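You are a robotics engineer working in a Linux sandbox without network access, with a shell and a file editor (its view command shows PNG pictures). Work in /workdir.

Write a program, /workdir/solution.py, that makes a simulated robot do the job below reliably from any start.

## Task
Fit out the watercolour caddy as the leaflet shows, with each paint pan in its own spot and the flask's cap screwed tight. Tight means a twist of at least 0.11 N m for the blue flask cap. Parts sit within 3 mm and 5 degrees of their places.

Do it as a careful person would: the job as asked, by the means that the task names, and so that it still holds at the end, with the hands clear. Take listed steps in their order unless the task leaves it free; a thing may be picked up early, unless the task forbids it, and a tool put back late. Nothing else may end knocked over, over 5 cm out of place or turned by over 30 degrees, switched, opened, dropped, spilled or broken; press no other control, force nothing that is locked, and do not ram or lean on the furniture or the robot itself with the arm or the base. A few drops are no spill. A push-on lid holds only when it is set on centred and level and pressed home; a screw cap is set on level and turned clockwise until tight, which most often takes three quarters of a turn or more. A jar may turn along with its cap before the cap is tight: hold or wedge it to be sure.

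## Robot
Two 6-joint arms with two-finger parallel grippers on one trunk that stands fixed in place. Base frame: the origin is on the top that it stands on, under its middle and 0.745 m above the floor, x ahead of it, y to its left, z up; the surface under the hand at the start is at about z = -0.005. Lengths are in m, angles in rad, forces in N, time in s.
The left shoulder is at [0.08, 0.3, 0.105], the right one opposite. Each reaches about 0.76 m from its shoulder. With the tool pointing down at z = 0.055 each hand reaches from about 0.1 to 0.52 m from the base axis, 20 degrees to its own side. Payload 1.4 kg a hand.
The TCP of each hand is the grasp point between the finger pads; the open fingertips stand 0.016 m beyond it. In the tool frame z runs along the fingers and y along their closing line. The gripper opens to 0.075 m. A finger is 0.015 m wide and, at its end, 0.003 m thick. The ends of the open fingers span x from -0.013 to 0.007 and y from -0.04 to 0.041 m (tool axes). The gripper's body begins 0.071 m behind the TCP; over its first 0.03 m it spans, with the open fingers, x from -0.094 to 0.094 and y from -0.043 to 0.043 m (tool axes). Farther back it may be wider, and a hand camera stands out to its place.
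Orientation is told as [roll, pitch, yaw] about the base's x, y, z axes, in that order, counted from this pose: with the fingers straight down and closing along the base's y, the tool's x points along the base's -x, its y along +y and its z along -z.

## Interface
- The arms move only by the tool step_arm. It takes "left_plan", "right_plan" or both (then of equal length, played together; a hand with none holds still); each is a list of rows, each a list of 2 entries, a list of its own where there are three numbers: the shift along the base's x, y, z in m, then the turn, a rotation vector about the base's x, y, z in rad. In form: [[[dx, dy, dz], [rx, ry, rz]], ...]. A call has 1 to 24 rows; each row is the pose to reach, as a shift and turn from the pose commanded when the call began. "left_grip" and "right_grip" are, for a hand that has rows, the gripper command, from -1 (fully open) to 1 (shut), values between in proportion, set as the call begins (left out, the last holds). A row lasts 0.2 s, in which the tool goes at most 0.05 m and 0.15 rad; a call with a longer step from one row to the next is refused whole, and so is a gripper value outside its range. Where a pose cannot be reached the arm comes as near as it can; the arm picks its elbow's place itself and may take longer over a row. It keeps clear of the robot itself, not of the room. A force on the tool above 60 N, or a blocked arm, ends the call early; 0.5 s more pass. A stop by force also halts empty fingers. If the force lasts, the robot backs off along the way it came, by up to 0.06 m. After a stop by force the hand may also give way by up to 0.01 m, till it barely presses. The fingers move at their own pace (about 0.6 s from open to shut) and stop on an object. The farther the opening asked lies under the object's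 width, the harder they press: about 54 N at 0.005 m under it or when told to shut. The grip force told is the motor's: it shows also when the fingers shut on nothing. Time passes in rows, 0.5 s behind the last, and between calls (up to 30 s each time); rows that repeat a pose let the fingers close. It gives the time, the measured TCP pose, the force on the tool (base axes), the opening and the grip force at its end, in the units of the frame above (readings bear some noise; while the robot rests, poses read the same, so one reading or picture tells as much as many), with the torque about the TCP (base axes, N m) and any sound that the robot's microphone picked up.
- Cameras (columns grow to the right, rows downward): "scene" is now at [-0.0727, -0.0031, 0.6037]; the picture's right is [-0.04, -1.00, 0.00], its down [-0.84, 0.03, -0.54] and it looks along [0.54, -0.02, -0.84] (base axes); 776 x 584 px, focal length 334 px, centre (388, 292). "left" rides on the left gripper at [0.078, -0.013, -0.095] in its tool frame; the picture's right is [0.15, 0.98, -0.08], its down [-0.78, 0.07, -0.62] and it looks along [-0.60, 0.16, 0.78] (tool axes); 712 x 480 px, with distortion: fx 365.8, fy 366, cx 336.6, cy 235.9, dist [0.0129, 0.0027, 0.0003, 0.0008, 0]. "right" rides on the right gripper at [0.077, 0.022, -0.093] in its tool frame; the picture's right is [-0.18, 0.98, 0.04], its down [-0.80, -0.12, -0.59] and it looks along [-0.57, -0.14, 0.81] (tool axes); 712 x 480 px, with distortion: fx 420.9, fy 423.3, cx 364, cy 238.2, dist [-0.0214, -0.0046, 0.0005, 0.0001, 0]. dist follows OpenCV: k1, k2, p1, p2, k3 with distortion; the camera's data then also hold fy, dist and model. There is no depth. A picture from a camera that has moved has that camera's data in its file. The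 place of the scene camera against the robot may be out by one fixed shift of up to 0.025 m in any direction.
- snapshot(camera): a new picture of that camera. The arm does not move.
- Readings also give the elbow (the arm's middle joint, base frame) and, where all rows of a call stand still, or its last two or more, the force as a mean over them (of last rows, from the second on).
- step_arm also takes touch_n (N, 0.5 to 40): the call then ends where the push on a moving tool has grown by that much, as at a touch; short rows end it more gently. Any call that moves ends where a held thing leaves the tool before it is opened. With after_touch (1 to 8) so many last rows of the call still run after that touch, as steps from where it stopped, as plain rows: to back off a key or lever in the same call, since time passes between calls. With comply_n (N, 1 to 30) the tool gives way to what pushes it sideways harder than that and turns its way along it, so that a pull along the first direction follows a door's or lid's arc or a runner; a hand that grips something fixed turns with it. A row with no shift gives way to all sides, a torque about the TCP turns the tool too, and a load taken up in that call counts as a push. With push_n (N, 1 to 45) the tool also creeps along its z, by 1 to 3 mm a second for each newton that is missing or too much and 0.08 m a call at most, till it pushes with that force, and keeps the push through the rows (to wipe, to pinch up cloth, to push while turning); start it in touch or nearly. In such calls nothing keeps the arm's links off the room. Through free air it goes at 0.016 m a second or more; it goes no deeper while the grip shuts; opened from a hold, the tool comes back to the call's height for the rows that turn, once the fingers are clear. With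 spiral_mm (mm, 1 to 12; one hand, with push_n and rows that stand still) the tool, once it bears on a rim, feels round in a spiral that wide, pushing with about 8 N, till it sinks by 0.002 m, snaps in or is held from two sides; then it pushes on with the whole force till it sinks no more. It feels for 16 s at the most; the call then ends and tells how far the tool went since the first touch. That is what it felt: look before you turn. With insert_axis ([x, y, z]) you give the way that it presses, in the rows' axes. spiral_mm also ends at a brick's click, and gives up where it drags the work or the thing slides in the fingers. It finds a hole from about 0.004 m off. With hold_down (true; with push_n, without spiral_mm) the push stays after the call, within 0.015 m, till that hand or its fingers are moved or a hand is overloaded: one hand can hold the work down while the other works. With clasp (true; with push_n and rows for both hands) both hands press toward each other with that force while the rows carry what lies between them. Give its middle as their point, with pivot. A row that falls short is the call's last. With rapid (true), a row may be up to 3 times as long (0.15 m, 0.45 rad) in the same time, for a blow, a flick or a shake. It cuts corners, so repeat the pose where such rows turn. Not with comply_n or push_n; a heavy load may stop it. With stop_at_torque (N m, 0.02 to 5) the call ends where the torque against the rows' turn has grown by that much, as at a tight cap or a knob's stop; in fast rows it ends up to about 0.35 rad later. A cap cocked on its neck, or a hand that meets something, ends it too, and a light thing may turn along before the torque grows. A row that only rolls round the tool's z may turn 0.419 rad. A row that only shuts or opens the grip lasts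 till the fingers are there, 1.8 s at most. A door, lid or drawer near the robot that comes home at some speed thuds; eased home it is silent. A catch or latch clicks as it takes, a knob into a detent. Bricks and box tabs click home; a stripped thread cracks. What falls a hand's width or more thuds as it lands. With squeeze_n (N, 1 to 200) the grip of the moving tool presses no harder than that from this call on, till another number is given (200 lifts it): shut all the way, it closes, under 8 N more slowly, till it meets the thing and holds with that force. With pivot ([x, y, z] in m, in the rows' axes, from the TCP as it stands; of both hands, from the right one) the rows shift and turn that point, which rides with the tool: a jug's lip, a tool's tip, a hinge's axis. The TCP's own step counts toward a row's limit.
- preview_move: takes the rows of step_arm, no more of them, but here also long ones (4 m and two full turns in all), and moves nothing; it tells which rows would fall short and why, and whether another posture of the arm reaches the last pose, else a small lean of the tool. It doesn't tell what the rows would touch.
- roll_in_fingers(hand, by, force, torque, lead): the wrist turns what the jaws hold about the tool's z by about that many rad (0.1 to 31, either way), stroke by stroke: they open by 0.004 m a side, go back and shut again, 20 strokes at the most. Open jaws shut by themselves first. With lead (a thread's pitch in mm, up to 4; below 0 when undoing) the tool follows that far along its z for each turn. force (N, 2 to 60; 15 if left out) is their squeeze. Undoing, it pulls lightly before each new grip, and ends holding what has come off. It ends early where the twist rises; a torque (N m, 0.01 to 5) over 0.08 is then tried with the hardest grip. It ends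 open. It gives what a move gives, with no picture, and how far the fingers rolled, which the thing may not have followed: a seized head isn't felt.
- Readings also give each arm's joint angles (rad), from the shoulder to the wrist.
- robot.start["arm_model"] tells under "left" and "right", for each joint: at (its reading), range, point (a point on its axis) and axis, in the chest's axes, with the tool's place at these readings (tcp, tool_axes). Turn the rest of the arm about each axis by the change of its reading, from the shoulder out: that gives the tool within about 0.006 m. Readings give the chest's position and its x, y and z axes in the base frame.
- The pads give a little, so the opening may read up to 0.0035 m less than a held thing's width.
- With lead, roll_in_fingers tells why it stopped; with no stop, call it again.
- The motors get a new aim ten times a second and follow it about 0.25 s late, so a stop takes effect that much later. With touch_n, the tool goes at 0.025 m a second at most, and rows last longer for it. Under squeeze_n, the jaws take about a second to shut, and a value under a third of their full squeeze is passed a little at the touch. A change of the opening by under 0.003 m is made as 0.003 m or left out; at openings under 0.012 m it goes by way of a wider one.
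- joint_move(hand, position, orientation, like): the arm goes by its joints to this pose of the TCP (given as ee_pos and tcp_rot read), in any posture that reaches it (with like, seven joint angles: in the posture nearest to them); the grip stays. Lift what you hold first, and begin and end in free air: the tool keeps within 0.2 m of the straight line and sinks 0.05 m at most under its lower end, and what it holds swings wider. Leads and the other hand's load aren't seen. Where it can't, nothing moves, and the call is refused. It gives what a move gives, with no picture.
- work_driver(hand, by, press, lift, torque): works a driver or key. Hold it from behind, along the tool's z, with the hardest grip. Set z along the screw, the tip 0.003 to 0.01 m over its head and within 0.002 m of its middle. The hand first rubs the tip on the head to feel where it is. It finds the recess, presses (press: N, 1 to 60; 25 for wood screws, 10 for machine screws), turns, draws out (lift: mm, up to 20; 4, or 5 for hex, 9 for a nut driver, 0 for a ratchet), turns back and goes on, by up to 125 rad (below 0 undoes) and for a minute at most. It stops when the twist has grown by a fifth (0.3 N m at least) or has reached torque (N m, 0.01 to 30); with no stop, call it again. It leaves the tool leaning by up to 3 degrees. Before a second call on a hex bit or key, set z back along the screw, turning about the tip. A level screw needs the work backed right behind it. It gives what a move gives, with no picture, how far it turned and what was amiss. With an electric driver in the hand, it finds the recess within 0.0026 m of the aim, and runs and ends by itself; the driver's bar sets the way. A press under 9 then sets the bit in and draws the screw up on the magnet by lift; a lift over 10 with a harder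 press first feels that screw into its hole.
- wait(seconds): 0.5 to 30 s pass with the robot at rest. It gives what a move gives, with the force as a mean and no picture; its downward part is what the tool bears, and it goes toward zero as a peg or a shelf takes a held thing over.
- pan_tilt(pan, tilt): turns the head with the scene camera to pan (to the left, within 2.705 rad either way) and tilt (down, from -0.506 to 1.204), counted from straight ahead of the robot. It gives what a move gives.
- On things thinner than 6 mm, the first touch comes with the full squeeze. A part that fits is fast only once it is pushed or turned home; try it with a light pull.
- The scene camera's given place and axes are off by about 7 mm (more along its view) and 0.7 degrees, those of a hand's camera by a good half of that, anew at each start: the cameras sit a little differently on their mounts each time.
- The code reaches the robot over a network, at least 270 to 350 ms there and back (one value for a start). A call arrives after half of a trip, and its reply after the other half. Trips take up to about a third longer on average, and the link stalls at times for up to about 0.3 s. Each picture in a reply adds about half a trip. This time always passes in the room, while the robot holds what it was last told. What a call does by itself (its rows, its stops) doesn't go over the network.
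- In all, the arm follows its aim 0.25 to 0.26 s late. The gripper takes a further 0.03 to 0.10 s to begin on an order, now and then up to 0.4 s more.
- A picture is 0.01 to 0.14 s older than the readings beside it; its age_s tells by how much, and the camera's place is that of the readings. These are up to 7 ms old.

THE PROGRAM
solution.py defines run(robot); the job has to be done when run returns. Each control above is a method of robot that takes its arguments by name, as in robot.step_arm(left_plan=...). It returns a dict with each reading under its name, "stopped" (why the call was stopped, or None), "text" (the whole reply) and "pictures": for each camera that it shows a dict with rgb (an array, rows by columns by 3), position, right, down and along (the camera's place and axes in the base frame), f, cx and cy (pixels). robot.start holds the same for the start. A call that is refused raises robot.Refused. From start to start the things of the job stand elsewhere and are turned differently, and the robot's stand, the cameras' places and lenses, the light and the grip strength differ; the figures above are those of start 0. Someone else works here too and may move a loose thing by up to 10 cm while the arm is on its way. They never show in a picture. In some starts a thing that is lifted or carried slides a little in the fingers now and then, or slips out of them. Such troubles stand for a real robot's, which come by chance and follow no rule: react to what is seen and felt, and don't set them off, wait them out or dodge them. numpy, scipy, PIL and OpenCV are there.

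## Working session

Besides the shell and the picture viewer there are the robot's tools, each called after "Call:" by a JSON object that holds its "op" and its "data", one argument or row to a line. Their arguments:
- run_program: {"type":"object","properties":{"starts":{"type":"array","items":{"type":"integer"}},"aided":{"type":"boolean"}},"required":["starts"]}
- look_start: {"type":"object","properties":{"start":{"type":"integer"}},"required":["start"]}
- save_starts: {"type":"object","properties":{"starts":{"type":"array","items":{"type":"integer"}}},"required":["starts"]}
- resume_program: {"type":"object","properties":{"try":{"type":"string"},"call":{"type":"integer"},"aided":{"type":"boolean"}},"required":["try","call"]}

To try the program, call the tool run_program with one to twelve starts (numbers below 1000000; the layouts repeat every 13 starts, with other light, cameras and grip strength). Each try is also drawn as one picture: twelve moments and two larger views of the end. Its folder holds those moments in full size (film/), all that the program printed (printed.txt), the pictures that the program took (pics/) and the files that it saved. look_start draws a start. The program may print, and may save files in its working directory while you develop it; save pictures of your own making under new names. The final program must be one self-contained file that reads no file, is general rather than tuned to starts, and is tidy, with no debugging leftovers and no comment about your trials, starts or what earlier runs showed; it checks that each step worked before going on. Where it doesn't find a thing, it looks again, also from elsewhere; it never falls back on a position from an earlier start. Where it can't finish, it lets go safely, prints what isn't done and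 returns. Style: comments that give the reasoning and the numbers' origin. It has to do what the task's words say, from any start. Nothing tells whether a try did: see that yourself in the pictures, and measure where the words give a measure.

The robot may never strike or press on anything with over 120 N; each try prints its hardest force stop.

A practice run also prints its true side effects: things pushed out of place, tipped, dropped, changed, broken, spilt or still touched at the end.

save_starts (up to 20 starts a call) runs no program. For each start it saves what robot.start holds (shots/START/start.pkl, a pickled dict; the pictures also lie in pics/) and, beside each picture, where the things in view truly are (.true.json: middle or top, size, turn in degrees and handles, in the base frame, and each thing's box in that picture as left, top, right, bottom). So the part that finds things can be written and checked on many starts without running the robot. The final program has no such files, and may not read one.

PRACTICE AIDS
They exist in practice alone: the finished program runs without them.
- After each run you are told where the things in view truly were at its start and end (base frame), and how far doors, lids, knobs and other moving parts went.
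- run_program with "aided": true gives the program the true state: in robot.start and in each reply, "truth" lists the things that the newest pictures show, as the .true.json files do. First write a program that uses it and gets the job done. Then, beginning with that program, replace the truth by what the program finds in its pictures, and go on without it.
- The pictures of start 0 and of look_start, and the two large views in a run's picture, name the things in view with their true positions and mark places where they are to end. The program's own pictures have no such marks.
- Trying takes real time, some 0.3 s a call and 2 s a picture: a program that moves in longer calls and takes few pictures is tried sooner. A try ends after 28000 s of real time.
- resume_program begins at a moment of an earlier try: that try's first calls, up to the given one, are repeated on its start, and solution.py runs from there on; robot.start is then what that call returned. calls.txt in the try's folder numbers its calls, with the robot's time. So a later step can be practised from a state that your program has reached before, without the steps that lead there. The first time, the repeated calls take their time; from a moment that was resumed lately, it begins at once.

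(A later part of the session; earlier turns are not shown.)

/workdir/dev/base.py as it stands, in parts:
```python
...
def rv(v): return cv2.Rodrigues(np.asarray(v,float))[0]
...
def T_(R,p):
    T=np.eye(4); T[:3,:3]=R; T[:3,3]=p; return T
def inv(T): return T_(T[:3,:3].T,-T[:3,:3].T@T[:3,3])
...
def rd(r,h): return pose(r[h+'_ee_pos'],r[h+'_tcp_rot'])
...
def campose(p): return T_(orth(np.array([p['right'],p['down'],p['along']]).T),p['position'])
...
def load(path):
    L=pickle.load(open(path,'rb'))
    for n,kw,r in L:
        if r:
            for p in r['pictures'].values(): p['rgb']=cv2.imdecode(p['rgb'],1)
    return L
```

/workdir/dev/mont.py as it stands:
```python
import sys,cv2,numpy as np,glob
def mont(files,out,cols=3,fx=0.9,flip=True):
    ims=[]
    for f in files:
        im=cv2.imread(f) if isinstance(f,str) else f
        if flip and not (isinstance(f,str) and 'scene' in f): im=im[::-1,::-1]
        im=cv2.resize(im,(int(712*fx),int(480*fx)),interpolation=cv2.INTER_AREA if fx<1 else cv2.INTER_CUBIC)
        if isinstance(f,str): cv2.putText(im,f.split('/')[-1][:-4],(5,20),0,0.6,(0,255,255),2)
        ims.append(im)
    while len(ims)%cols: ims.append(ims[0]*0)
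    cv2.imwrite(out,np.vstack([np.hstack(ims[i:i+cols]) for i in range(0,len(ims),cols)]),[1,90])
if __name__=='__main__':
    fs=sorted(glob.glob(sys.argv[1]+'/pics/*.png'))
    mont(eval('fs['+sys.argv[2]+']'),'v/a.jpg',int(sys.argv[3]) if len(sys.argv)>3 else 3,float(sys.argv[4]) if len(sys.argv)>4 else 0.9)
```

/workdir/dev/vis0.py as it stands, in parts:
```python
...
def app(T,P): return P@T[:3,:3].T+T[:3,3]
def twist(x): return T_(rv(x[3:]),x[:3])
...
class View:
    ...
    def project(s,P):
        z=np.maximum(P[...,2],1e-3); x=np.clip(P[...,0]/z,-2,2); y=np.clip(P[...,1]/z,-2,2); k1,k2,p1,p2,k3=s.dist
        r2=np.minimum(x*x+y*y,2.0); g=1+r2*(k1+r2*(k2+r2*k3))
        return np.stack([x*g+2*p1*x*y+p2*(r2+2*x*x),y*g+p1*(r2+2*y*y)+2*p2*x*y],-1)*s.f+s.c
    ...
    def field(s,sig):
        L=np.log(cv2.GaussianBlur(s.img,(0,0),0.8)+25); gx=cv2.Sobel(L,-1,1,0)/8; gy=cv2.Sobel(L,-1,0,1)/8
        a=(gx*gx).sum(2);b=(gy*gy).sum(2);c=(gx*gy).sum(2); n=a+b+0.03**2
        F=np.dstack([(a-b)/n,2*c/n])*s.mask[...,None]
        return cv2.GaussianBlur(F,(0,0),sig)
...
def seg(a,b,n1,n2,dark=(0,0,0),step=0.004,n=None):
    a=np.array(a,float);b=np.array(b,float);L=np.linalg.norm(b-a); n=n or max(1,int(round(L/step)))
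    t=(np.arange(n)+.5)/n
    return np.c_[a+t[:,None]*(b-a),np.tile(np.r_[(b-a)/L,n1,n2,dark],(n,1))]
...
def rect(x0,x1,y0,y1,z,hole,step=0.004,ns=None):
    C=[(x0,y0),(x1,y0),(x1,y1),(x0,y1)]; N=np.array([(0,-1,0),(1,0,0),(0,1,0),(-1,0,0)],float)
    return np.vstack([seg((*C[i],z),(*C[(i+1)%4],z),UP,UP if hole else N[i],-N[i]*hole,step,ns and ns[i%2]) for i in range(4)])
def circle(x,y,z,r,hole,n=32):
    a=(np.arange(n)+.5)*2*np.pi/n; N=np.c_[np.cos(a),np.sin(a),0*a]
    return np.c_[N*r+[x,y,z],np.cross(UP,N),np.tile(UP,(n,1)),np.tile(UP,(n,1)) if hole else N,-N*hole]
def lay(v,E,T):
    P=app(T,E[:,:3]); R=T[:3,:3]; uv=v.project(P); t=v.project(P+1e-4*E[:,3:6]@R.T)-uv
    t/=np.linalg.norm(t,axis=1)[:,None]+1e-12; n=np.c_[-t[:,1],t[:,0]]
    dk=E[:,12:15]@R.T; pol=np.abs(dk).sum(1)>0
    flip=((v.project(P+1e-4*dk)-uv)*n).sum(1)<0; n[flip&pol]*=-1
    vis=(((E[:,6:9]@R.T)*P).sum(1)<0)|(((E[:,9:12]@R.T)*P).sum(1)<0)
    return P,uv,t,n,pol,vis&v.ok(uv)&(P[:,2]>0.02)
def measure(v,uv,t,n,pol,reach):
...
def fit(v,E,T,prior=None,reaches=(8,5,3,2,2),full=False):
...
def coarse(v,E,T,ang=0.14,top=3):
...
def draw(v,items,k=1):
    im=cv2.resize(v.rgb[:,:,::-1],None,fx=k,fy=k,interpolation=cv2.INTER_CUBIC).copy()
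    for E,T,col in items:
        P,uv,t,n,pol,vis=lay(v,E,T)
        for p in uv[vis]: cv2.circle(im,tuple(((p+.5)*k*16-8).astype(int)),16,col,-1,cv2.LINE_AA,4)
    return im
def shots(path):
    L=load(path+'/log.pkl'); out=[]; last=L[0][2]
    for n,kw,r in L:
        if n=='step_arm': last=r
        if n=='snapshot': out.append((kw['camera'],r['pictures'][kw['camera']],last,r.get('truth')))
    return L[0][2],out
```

```bash
cd /workdir; cat > dev/t3.py <<'EOF'
from vis0 import *
from scipy.optimize import least_squares
import glob
p0=dict(xn=5,xf=-7,tt=2,xk=5,tk=6,zk=-9,xs=4,ts=25,zs=-42,xD=-48,t0=0,xi=5,ti=0,tD=0)
names=list(p0)
def fing(p,w):
    p={k:v*1e-3 for k,v in zip(names,p)}; out=[]
    for sg in (1,-1):
        f=lambda x,t,z: np.array([x,sg*(w/2+t),z]); inn=np.array([0,-sg,0.]); X=np.array([1.,0,0]); Z=np.array([0,0,1.])
        A=f(p['xn'],p['t0'],.016);B=f(p['xf'],p['t0'],.016);O=f(p['xn'],p['tt'],.016);K=f(p['xk'],p['tk'],p['zk']);S=f(p['xs'],p['ts'],p['zs']);D=f(p['xD'],p['tD'],-.035);I=f(p['xi'],p['ti'],-.04)
        l=lambda a,b,t:a+(b-a)*t
        out+=[seg(l(O,K,.08),l(O,K,.9),X,X,inn,n=6),seg(l(K,S,.08),l(K,S,.9),X,X,inn,n=8),seg(l(B,D,.05),D,inn,inn,-inn,n=10),seg(l(A,B,.2),l(A,B,.8),inn,inn,-Z,n=4),seg(l(A,I,.05),I,-inn,-inn,-inn,n=8)]
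    return np.vstack(out)
cams=[]
for i in range(20):
    s=pickle.load(open(f'shots/{i}/start.pkl','rb'))
    for h in ['left','right']:
        if i in (13,14,16,19) : continue
        cams.append([inv(campose(s['pictures'][h]))@rd(s,h),[(View(s['pictures'][h]),s[h+'_opening'])]])
for d in sorted(glob.glob('runs/005_*')):
    s,S=shots(d)
    for h in ['left','right']:
        cams.append([inv(campose(s['pictures'][h]))@rd(s,h),[(View(p),l[h+'_opening']) for c,p,l,t in S if c==h][::2]])
p=np.array(list(p0.values()),float)
Lp=np.diag(1/np.array([.002]*3+[.004]*3)**2)
X=np.zeros((len(cams),6))
def Tof(i,x): return twist(x)@cams[i][0]
for i,(M,vs) in enumerate(cams):
    best=[]
    E=[fing(p,w) for v,w in vs[:6]]; F=[v.field(2.0) for v,w in vs[:6]]
    for dx in np.arange(-7,7.1,1):
      for dy in np.arange(-7,7.1,1):
        for dz in (-5,-2.5,0,2.5,5):
            x=np.r_[dx,dy,dz,0,0,0]*1e-3; sc=0
            for (v,w),e,f in list(zip(vs,E,F))[:1]:
                P,uv,t,n,pol,vis=lay(v,e,Tof(i,x)); u=uv[vis].round().astype(int); n=n[vis]
                sc+=(f[u[:,1],u[:,0]]*np.c_[n[:,0]**2-n[:,1]**2,2*n[:,0]*n[:,1]]).sum()
            best.append((sc,x))
    X[i]=max(best,key=lambda b:b[0])[1]
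for reach in (6,4,3,2,2,2):
    N=len(p)+6*len(cams); Hs=np.zeros((N,N)); g=np.zeros(N); allr=[]
    for i,(M,vs) in enumerate(cams):
        sl=np.r_[np.arange(len(p)),len(p)+6*i+np.arange(6)]
        for v,w in vs:
            E=fing(p,w); P,uv,t,n,pol,vis=lay(v,E,Tof(i,X[i])); off,st=measure(v,uv[vis],t[vis],n[vis],pol[vis],reach)
            cols=[]
            for k in range(len(p)+6):
                q=p.copy(); x=X[i].copy()
                if k<len(p): q[k]+=.01; e=.01
                else: x[k-len(p)]+=1e-5; e=1e-5
                cols.append(((v.project(app(Tof(i,x),(fing(q,w) if k<len(p) else E)[:,:3]))-uv)*n).sum(1)[vis]/e)
            Jm=np.array(cols).T; wt=st**2/(st**2+.1**2)/(1+(off/(.3*reach))**2)/len(vs)**.5
            Hs[np.ix_(sl,sl)]+=(Jm.T*wt)@Jm; g[sl]+=(Jm.T*wt)@off; allr+=list(off[st>.1])
        b=sl[-6:]; Hs[np.ix_(b,b)]+=Lp; g[b]-=Lp@X[i]
    Hs[:len(p),:len(p)]+=np.eye(len(p))*.01
    d=np.linalg.solve(Hs,g); p+=d[:len(p)]; X+=d[len(p):].reshape(-1,6)
    print(reach,np.median(np.abs(allr)),dict(zip(names,p.round(2).tolist())))
print((X*1e3).std(0),(X*1e3).mean(0)); print((X[-12:]*1e3).round(1))
from mont import mont
mont([draw(cams[i][1][-1][0],[(fing(p,cams[i][1][-1][1]),Tof(i,X[i]),(0,255,255))],1) for i in (0,1,2,-2,-4,-6)],'v/a.jpg',3,0.9)
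pickle.dump((names,p,X),open('dev/fing.pkl','wb'))
EOF
time python3 dev/t3.py
```

```text
6 1.8414961993694305 {'xn': 7.3, 'xf': -5.76, 'tt': 2.22, 'xk': 8.25, 'tk': 6.66, 'zk': -12.84, 'xs': 3.44, 'ts': 26.21, 'zs': -41.4, 'xD': -46.79, 't0': -0.18, 'xi': 15.47, 'ti': 1.57, 'tD': 0.97}
4 0.699589267373085 {'xn': 7.07, 'xf': -5.91, 'tt': 2.46, 'xk': 8.02, 'tk': 6.98, 'zk': -13.21, 'xs': 2.79, 'ts': 26.3, 'zs': -41.3, 'xD': -48.1, 't0': -0.25, 'xi': 15.95, 'ti': 1.78, 'tD': 1.44}
3 0.3992386758327484 {'xn': 6.75, 'xf': -6.14, 'tt': 2.7, 'xk': 7.74, 'tk': 7.2, 'zk': -13.22, 'xs': 3.03, 'ts': 25.86, 'zs': -41.71, 'xD': -48.94, 't0': -0.21, 'xi': 15.87, 'ti': 1.89, 'tD': 1.71}
2 0.3007136434316635 {'xn': 6.51, 'xf': -6.39, 'tt': 2.86, 'xk': 7.47, 'tk': 7.37, 'zk': -13.07, 'xs': 3.45, 'ts': 25.3, 'zs': -42.19, 'xD': -49.29, 't0': -0.15, 'xi': 15.57, 'ti': 1.94, 'tD': 1.84}
2 0.25782181322574615 {'xn': 6.39, 'xf': -6.53, 'tt': 2.93, 'xk': 7.25, 'tk': 7.48, 'zk': -12.81, 'xs': 3.96, 'ts': 24.69, 'zs': -42.67, 'xD': -49.62, 't0': -0.12, 'xi': 15.35, 'ti': 1.95, 'tD': 1.93}
2 0.23466810584068298 {'xn': 6.37, 'xf': -6.6, 'tt': 2.95, 'xk': 7.07, 'tk': 7.53, 'zk': -12.36, 'xs': 4.81, 'ts': 23.75, 'zs': -43.33, 'xD': -49.8, 't0': -0.1, 'xi': 15.24, 'ti': 1.96, 'tD': 1.99}
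[2.5133 3.1398 3.5613 1.7222 1.8369 3.2229] [ 0.6545  0.3496 -0.3657 -0.1529  0.202  -0.2987]
[[ 3.   2.6  7.5 -0.2  0.8 -0.2]
 [ 4.7 -3.4  4.6  2.3  2.4 -5.1]
 [-4.   4.4 -0.6 -2.5 -1.6 -0.7]
 [-1.1 -2.6 -3.8 -0.9 -2.7 -0.9]
 [ 3.5  0.7  0.9 -0.4  3.6 -5.2]
 [ 0.9 -4.3 -3.5  1.6 -0.2  2. ]
 [-2.7 -0.8 -4.4  0.2 -0.3 -6.5]
 [ 4.5 -1.8 -4.4 -0.8  2.2  1.4]
 [ 1.2  5.4  1.3 -2.5  2.   0.4]
 [-4.1 -4.6  1.8  4.1 -3.4  1.6]
 [ 1.5  6.7  5.1 -2.3 -1.5 -5.2]
 [-3.3 -4.8 -2.4  1.9 -1.2  4.4]]
real	0m20.922s
user	0m19.344s
sys	0m1.229s
```

View /workdir/v/a.jpg

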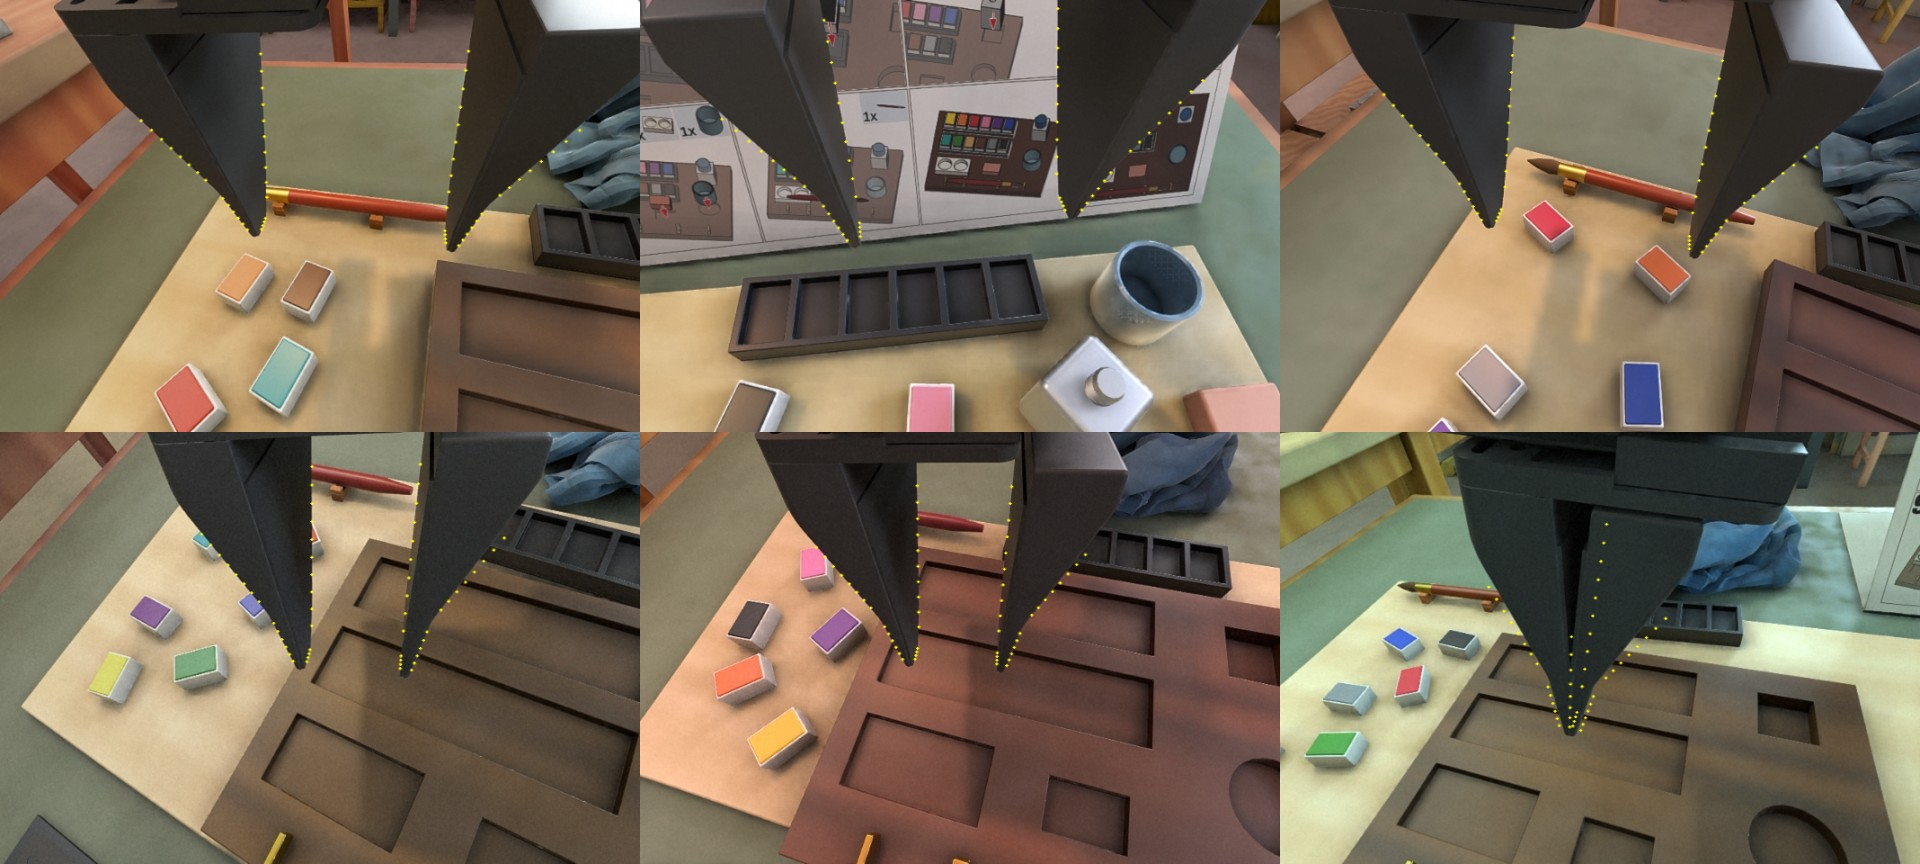

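```bash
cd /workdir; python3 - <<'EOF'
s=open('dev/t3.py').read()
s=s.replace("p0=dict(xn=5,xf=-7,tt=2,xk=5,tk=6,zk=-9,xs=4,ts=25,zs=-42,xD=-48,t0=0,xi=5,ti=0,tD=0)","p0=dict(xn=6.4,xf=-6.6,tt=2.9,xk=8,tk=7.3,zk=-13,xs=8,ts=21,xD=-50,t0=0,xi=13,ti=2,tD=2,tk2=7,zk2=-13,xs2=8,ts2=18,xk2=8)")
s=s.replace("K=f(p['xk'],p['tk'],p['zk']);S=f(p['xs'],p['ts'],p['zs'])","u='' if sg>0 else '2';K=f(p['xk'+u],p['tk'+u],p['zk'+u]);S=f(p['xs'+u],p['ts'+u],-.04)")
s=s.replace("seg(l(A,I,.05),I,-inn,-inn,-inn,n=8)]","seg(l(A,I,.05),I,-inn,-inn,-inn,n=8),seg(l(A,O,.4),l(A,O,.6),X,X,-Z,n=2)]")
s=s.replace("(6,4,3,2,2,2)","(8,8,6,6,4,4,3,3,3,3,2,2,2,2,2,2)").replace("[.002]*3","[.003]*3")
open('dev/t3.py','w').write(s)
EOF
time python3 dev/t3.py | tail -16
```

```text
2 0.13907331973314285 {'xn': 6.82, 'xf': -6.39, 'tt': 2.85, 'xk': 7.06, 'tk': 7.56, 'zk': -11.17, 'xs': 7.14, 'ts': 19.61, 'xD': -49.73, 't0': -0.03, 'xi': 15.21, 'ti': 1.61, 'tD': 2.08, 'tk2': 7.57, 'zk2': -11.06, 'xs2': 7.19, 'ts2': 19.38, 'xk2': 6.92}
2 0.13851580023765564 {'xn': 6.82, 'xf': -6.4, 'tt': 2.85, 'xk': 7.06, 'tk': 7.56, 'zk': -11.16, 'xs': 7.14, 'ts': 19.62, 'xD': -49.73, 't0': -0.03, 'xi': 15.13, 'ti': 1.57, 'tD': 2.08, 'tk2': 7.57, 'zk2': -11.06, 'xs2': 7.18, 'ts2': 19.38, 'xk2': 6.92}
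2 0.1376630887389183 {'xn': 6.82, 'xf': -6.4, 'tt': 2.85, 'xk': 7.06, 'tk': 7.56, 'zk': -11.16, 'xs': 7.13, 'ts': 19.62, 'xD': -49.73, 't0': -0.03, 'xi': 15.08, 'ti': 1.55, 'tD': 2.08, 'tk2': 7.57, 'zk2': -11.07, 'xs2': 7.18, 'ts2': 19.38, 'xk2': 6.91}
[2.446  3.2148 4.5555 2.2014 1.9625 3.5714] [ 0.6124  0.5459 -0.6693 -0.0009  0.212  -0.1612]
[[ 3.2  2.3  8.2 -2.4 -0.7  0.2]
 [ 4.8 -3.6  5.1  0.5  2.  -5.3]
 [-4.7  4.2 -0.1 -4.6  3.1 -1.1]
 [-0.9 -2.7 -3.4 -2.8 -3.7 -0.7]
 [ 3.2  1.   1.3  0.4  5.3 -5.8]
 [ 1.1 -4.4 -3.1  0.5 -1.3  1.8]
 [-2.4 -0.2 -4.1  3.8 -2.9 -7.3]
 [ 4.6 -1.9 -4.  -2.2  1.5  1.4]
 [ 1.3  5.3  1.8 -4.3  0.7  0.5]
 [-4.4 -4.3  2.2  5.5 -1.   2.2]
 [ 2.2  7.   5.6 -1.3 -6.7 -5.7]
 [-3.4 -4.6 -2.   1.9 -0.1  4.7]]
real	0m34.987s
user	0m33.521s
sys	0m0.997s
```

View /workdir/v/a.jpg

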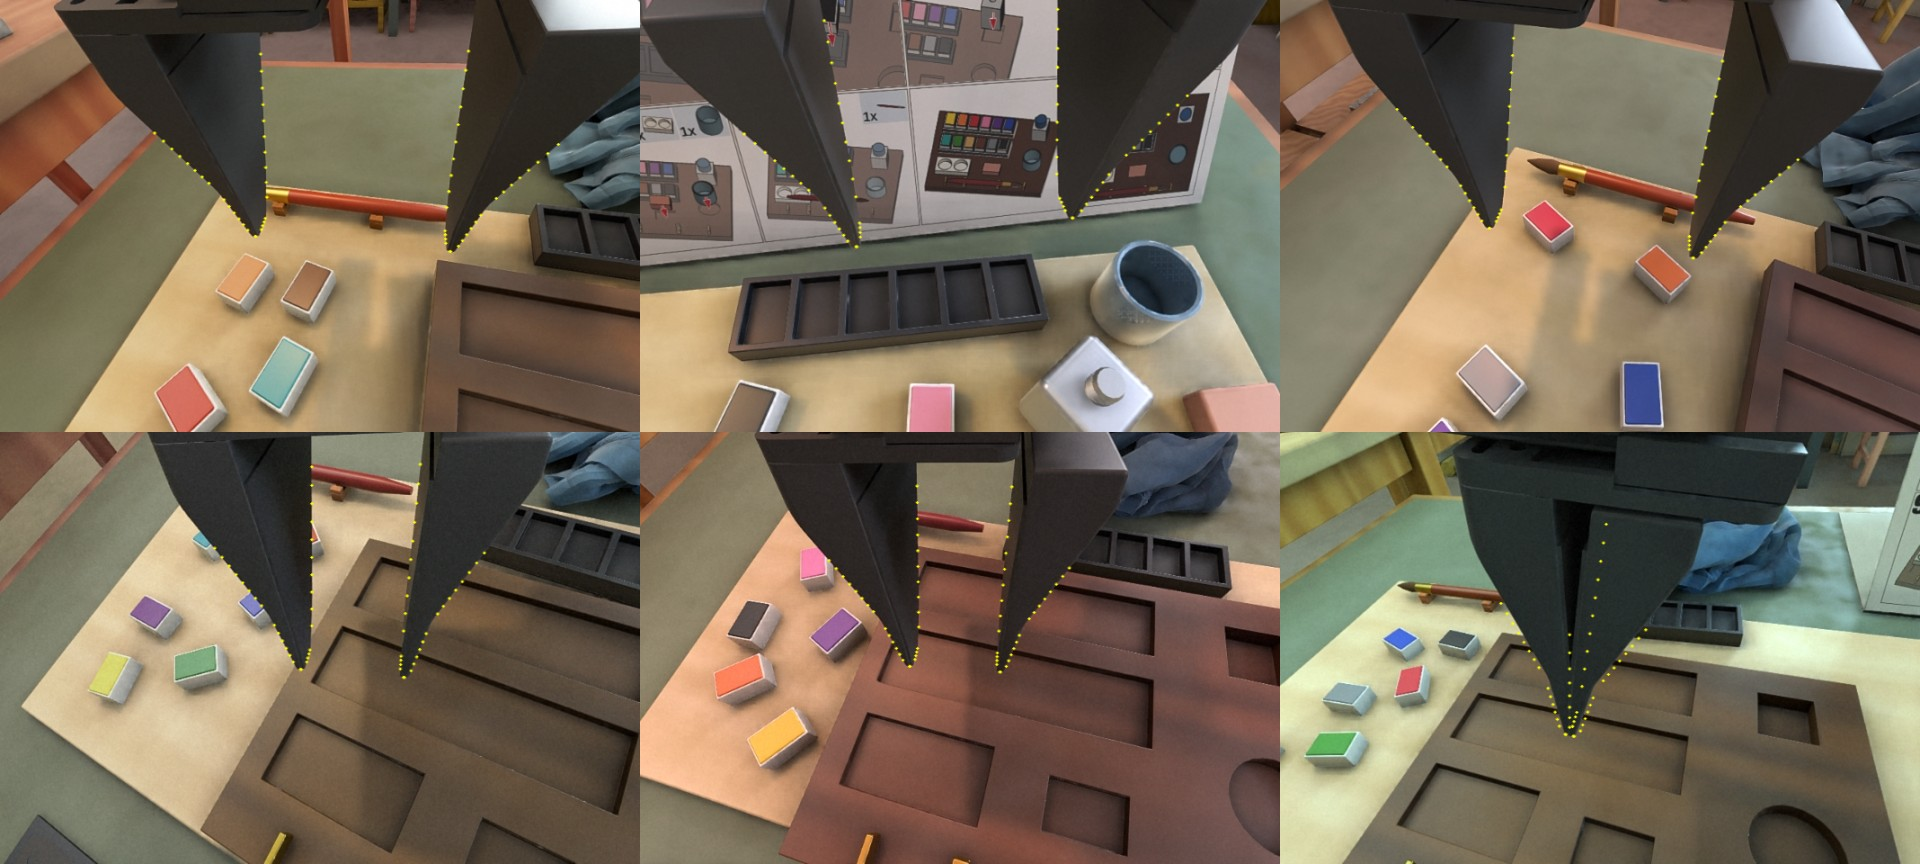

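```bash
cd /workdir; cat >> dev/vis0.py <<'EOF'
def finger_mask(v,M,w,grow=5):
    m=np.zeros((v.h,v.w),np.uint8)
    for sg in (1,-1):
        lo=[(7,0,16),(7,3,16),(-6.5,0,16),(-6.5,3,16)]; kn=[(7,1,-11),(7,7.6,-11),(-29.5,1,-11),(-29.5,7.6,-11)]
        hi=[(7,2,-45),(7,22,-45),(-58,2,-45),(-58,22,-45),(7,2,-71),(7,24,-71),(-70,2,-71)]
        for S in (lo+kn,kn+hi):
            P=np.array(S)*1e-3; P[:,1]=sg*(P[:,1]+w/2)
            cv2.fillConvexPoly(m,cv2.convexHull(v.project(app(M,P)).round().astype(np.int32)),1)
    P=np.array([(x,y,z) for x in(-.09,.022) for y in (-.065,.065) for z in(-.056,-.08)])
    cv2.fillConvexPoly(m,cv2.convexHull(v.project(app(M,P)).round().astype(np.int32)),1)
    v.mask[cv2.dilate(m,np.ones((2*grow+1,)*2,np.uint8))>0]=0
EOF
cat > dev/t4.py <<'EOF'
from vis0 import *
import glob
from mont import mont
G0=dict(W=105,a0=51.8,a1=92.7,ay0=-36,ay1=128.5,b0=-5,b1=35.8,by0=-36,by1=128.5,d0=-67,d1=-26,dy0=46.5,dy1=126,e0=-59,e1=-32.4,ey0=-25.4,ey1=17.5,f0=50,f1=84,fy0=-113.4,fy1=-77.5,cx=-17.7,cy=-95.6,cr=22.8)
def caddy(p):
    g={k:v*1e-3 for k,v in zip(G0,p)}
    return np.vstack([rect(-g['W'],g['W'],-.14,.14,0,0,ns=(30,40))]+[rect(g[k+'0'],g[k+'1'],g[k+'y0'],g[k+'y1'],0,1,ns=ns) for k,ns in zip('abdef',[(8,30),(8,30),(8,16),(6,8),(7,7)])]+[circle(g['cx'],g['cy'],0,g['cr']*1,1)])
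if __name__=='__main__':
  _,_,X=pickle.load(open('dev/fing.pkl','rb')); X=X[-12:]
  out={}
  for ri,d in enumerate(sorted(glob.glob('runs/005_*'))):
    s,S=shots(d); M=twist(X[2*ri])@inv(campose(s['pictures']['left']))@rd(s,'left')
    cad=[t for t in s['truth'] if 'caddy' in t['name']][0]; sc=cad['size'][0]/.28
    Tc=T_(rv([0,0,np.radians(cad['yaw']+90)]),np.r_[cad['centre'][:2],cad['foot_top_z'][0]+.02*sc])
    p=np.array(list(G0.values()),float); obs=[]
    def E_(p):
        E=caddy(p); E[:,:3]*=sc; return E
    E=E_(p)
    for c,pic,last,tr in S[-30:]:
        v=View(pic); finger_mask(v,M,last['left_opening'])
        T0=M@inv(rd(last,'left'))@Tc
        fs=[fit(v,E,T,reaches=(10,8,5,3,2)) for T in coarse(v,E,T0)]; T,q,_=max(fs,key=lambda f:f[1]); obs.append([v,T,q,last,T0])
    print(d,sc,np.round([o[2] for o in obs],2))
    obs=[o for o in obs if o[2]>0.3]
    for it in range(5):
        E=E_(p); dE=[(E_(p+np.eye(len(p))[k])[:,:3]-E[:,:3]) for k in range(len(p))]; A=np.eye(len(p))*.01; b=np.zeros(len(p)); rs=[]
        for o in obs:
            v=o[0]; o[1],o[2],Hs,D=fit(v,E,o[1],reaches=(3,) if it<2 else (2,),full=True); T=o[1]; idx=D['idx'];n=D['n']
            P=app(T,E[idx,:3]); nf=n*v.f; gP=np.c_[nf/P[:,2:],-(nf*P[:,:2]).sum(1)/P[:,2]**2]@T[:3,:3]
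            Jm=np.c_[gP,np.cross(E[idx,:3],gP)]; Jg=np.array([(gP*e[idx]).sum(1) for e in dE]).T; w=D['w']
            K=np.linalg.solve((Jm.T*w)@Jm,(Jm.T*w)); Jg=Jg-Jm@(K@Jg); A+=(Jg.T*w)@Jg; b+=(Jg.T*w)@D['res']; rs+=list(D['res'][D['w0']>.5])
        p+=np.linalg.solve(A,b)
    print(np.median(np.abs(rs)),' '.join(f'{k}={x:.2f}' for k,x in zip(G0,p)))
    out[d]=dict(sc=sc,Tc=Tc,M=M,p=p,obs=[(o[1],o[2],{k:x for k,x in o[3].items() if k!='truth'},fit(o[0],E_(p),o[1],reaches=(2,))[2]) for o in obs],start={k:x for k,x in s.items() if k!='pictures'})
    if ri==4: mont([draw(o[0],[(E_(p),o[4],(0,0,255)),(E_(p),o[1],(0,255,255))]) for o in obs[::5]],'v/a.jpg',3,0.9)
  pickle.dump(out,open('dev/cad.pkl','wb'))
EOF
time python3 dev/t4.py
```

```text
runs/005_start13 1.032142857142857 [0.64 0.5  0.57 0.6  0.71 0.82 0.73 0.86 0.68 0.91 0.85 0.88 0.9  0.9  0.85 0.87 0.77 0.9  0.92 0.73 0.81 0.76 0.88 0.8  0.75 0.65 0.65 0.7  0.52 0.72]
0.11895430191006684 W=104.82 a0=51.24 a1=92.43 ay0=-35.93 ay1=125.41 b0=-5.87 b1=35.45 by0=-35.84 by1=125.53 d0=-66.86 d1=-25.47 dy0=46.12 dy1=123.60 e0=-59.72 e1=-32.51 ey0=-25.71 ey1=15.30 f0=48.37 f1=83.27 fy0=-112.82 fy1=-77.82 cx=-18.25 cy=-95.28 cr=22.53
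runs/005_start14 0.9535714285714285 [0.67 0.6  0.58 0.65 0.76 0.77 0.73 0.8  0.82 0.79 0.82 0.86 0.88 0.75 0.82 0.82 0.9  0.85 0.89 0.74 0.74 0.8  0.88 0.79 0.76 0.77 0.71 0.69 0.61 0.64]
0.11855473527002319 W=105.05 a0=51.56 a1=92.67 ay0=-35.77 ay1=126.08 b0=-5.52 b1=35.69 by0=-35.69 by1=125.71 d0=-66.60 d1=-25.24 dy0=46.23 dy1=123.58 e0=-59.51 e1=-32.26 ey0=-25.54 ey1=15.58 f0=48.64 f1=83.57 fy0=-112.76 fy1=-77.71 cx=-17.98 cy=-95.11 cr=22.59
runs/005_start16 0.9964285714285714 [0.79 0.64 0.64 0.68 0.83 0.84 0.77 0.82 0.78 0.92 0.72 0.92 0.9  0.78 0.82 0.8  0.9  0.82 0.91 0.85 0.9  0.92 0.79 0.73 0.8  0.76 0.73 0.75 0.67 0.7 ]
0.09838255193865462 W=104.96 a0=51.62 a1=92.75 ay0=-35.96 ay1=125.35 b0=-5.44 b1=35.74 by0=-35.93 by1=125.40 d0=-66.52 d1=-25.21 dy0=46.01 dy1=123.47 e0=-59.47 e1=-32.26 ey0=-25.81 ey1=15.10 f0=48.64 f1=83.52 fy0=-112.87 fy1=-77.86 cx=-17.91 cy=-95.39 cr=22.54
runs/005_start19 0.932142857142857 [0.72 0.64 0.65 0.71 0.78 0.91 0.79 0.81 0.75 0.93 0.95 0.78 0.93 0.89 0.81 0.82 0.9  0.92 0.86 0.93 0.89 0.95 0.94 0.76 0.76 0.76 0.77 0.68 0.68 0.6 ]
0.08319144915972292 W=105.05 a0=51.70 a1=92.81 ay0=-35.80 ay1=125.53 b0=-5.44 b1=35.85 by0=-35.76 by1=125.63 d0=-66.48 d1=-25.10 dy0=46.16 dy1=123.63 e0=-59.45 e1=-32.17 ey0=-25.69 ey1=18.24 f0=48.72 f1=83.62 fy0=-112.78 fy1=-77.76 cx=-17.86 cy=-95.23 cr=22.58
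runs/005_start23 1.0785714285714285 [0.75 0.64 0.63 0.64 0.74 0.86 0.73 0.81 0.94 0.65 0.94 0.91 0.8  0.85 0.82 0.86 0.85 0.88 0.81 0.91 0.86 0.78 0.77 0.71 0.83 0.75 0.73 0.66 0.71 0.6 ]
0.1071778352454755 W=104.87 a0=51.34 a1=92.52 ay0=-35.93 ay1=125.46 b0=-5.73 b1=35.52 by0=-35.81 by1=125.55 d0=-66.75 d1=-25.38 dy0=46.13 dy1=123.61 e0=-59.67 e1=-32.44 ey0=-25.69 ey1=15.30 f0=48.36 f1=83.34 fy0=-112.84 fy1=-77.78 cx=-18.15 cy=-95.28 cr=22.56
runs/005_start25 0.975 [0.6  0.56 0.56 0.63 0.7  0.78 0.73 0.77 0.89 0.71 0.95 0.87 0.79 0.8  0.86 0.88 0.8  0.89 0.77 0.87 0.92 0.79 0.73 0.74 0.77 0.7  0.71 0.53 0.68 0.6 ]
0.11596972854184401 W=105.03 a0=51.50 a1=92.70 ay0=-35.82 ay1=125.55 b0=-5.62 b1=35.69 by0=-35.76 by1=125.64 d0=-66.71 d1=-25.23 dy0=46.13 dy1=123.60 e0=-59.56 e1=-32.28 ey0=-25.68 ey1=15.44 f0=48.54 f1=83.52 fy0=-112.78 fy1=-77.73 cx=-17.99 cy=-95.20 cr=22.60
real	0m47.966s
user	0m46.264s
sys	0m1.570s
```

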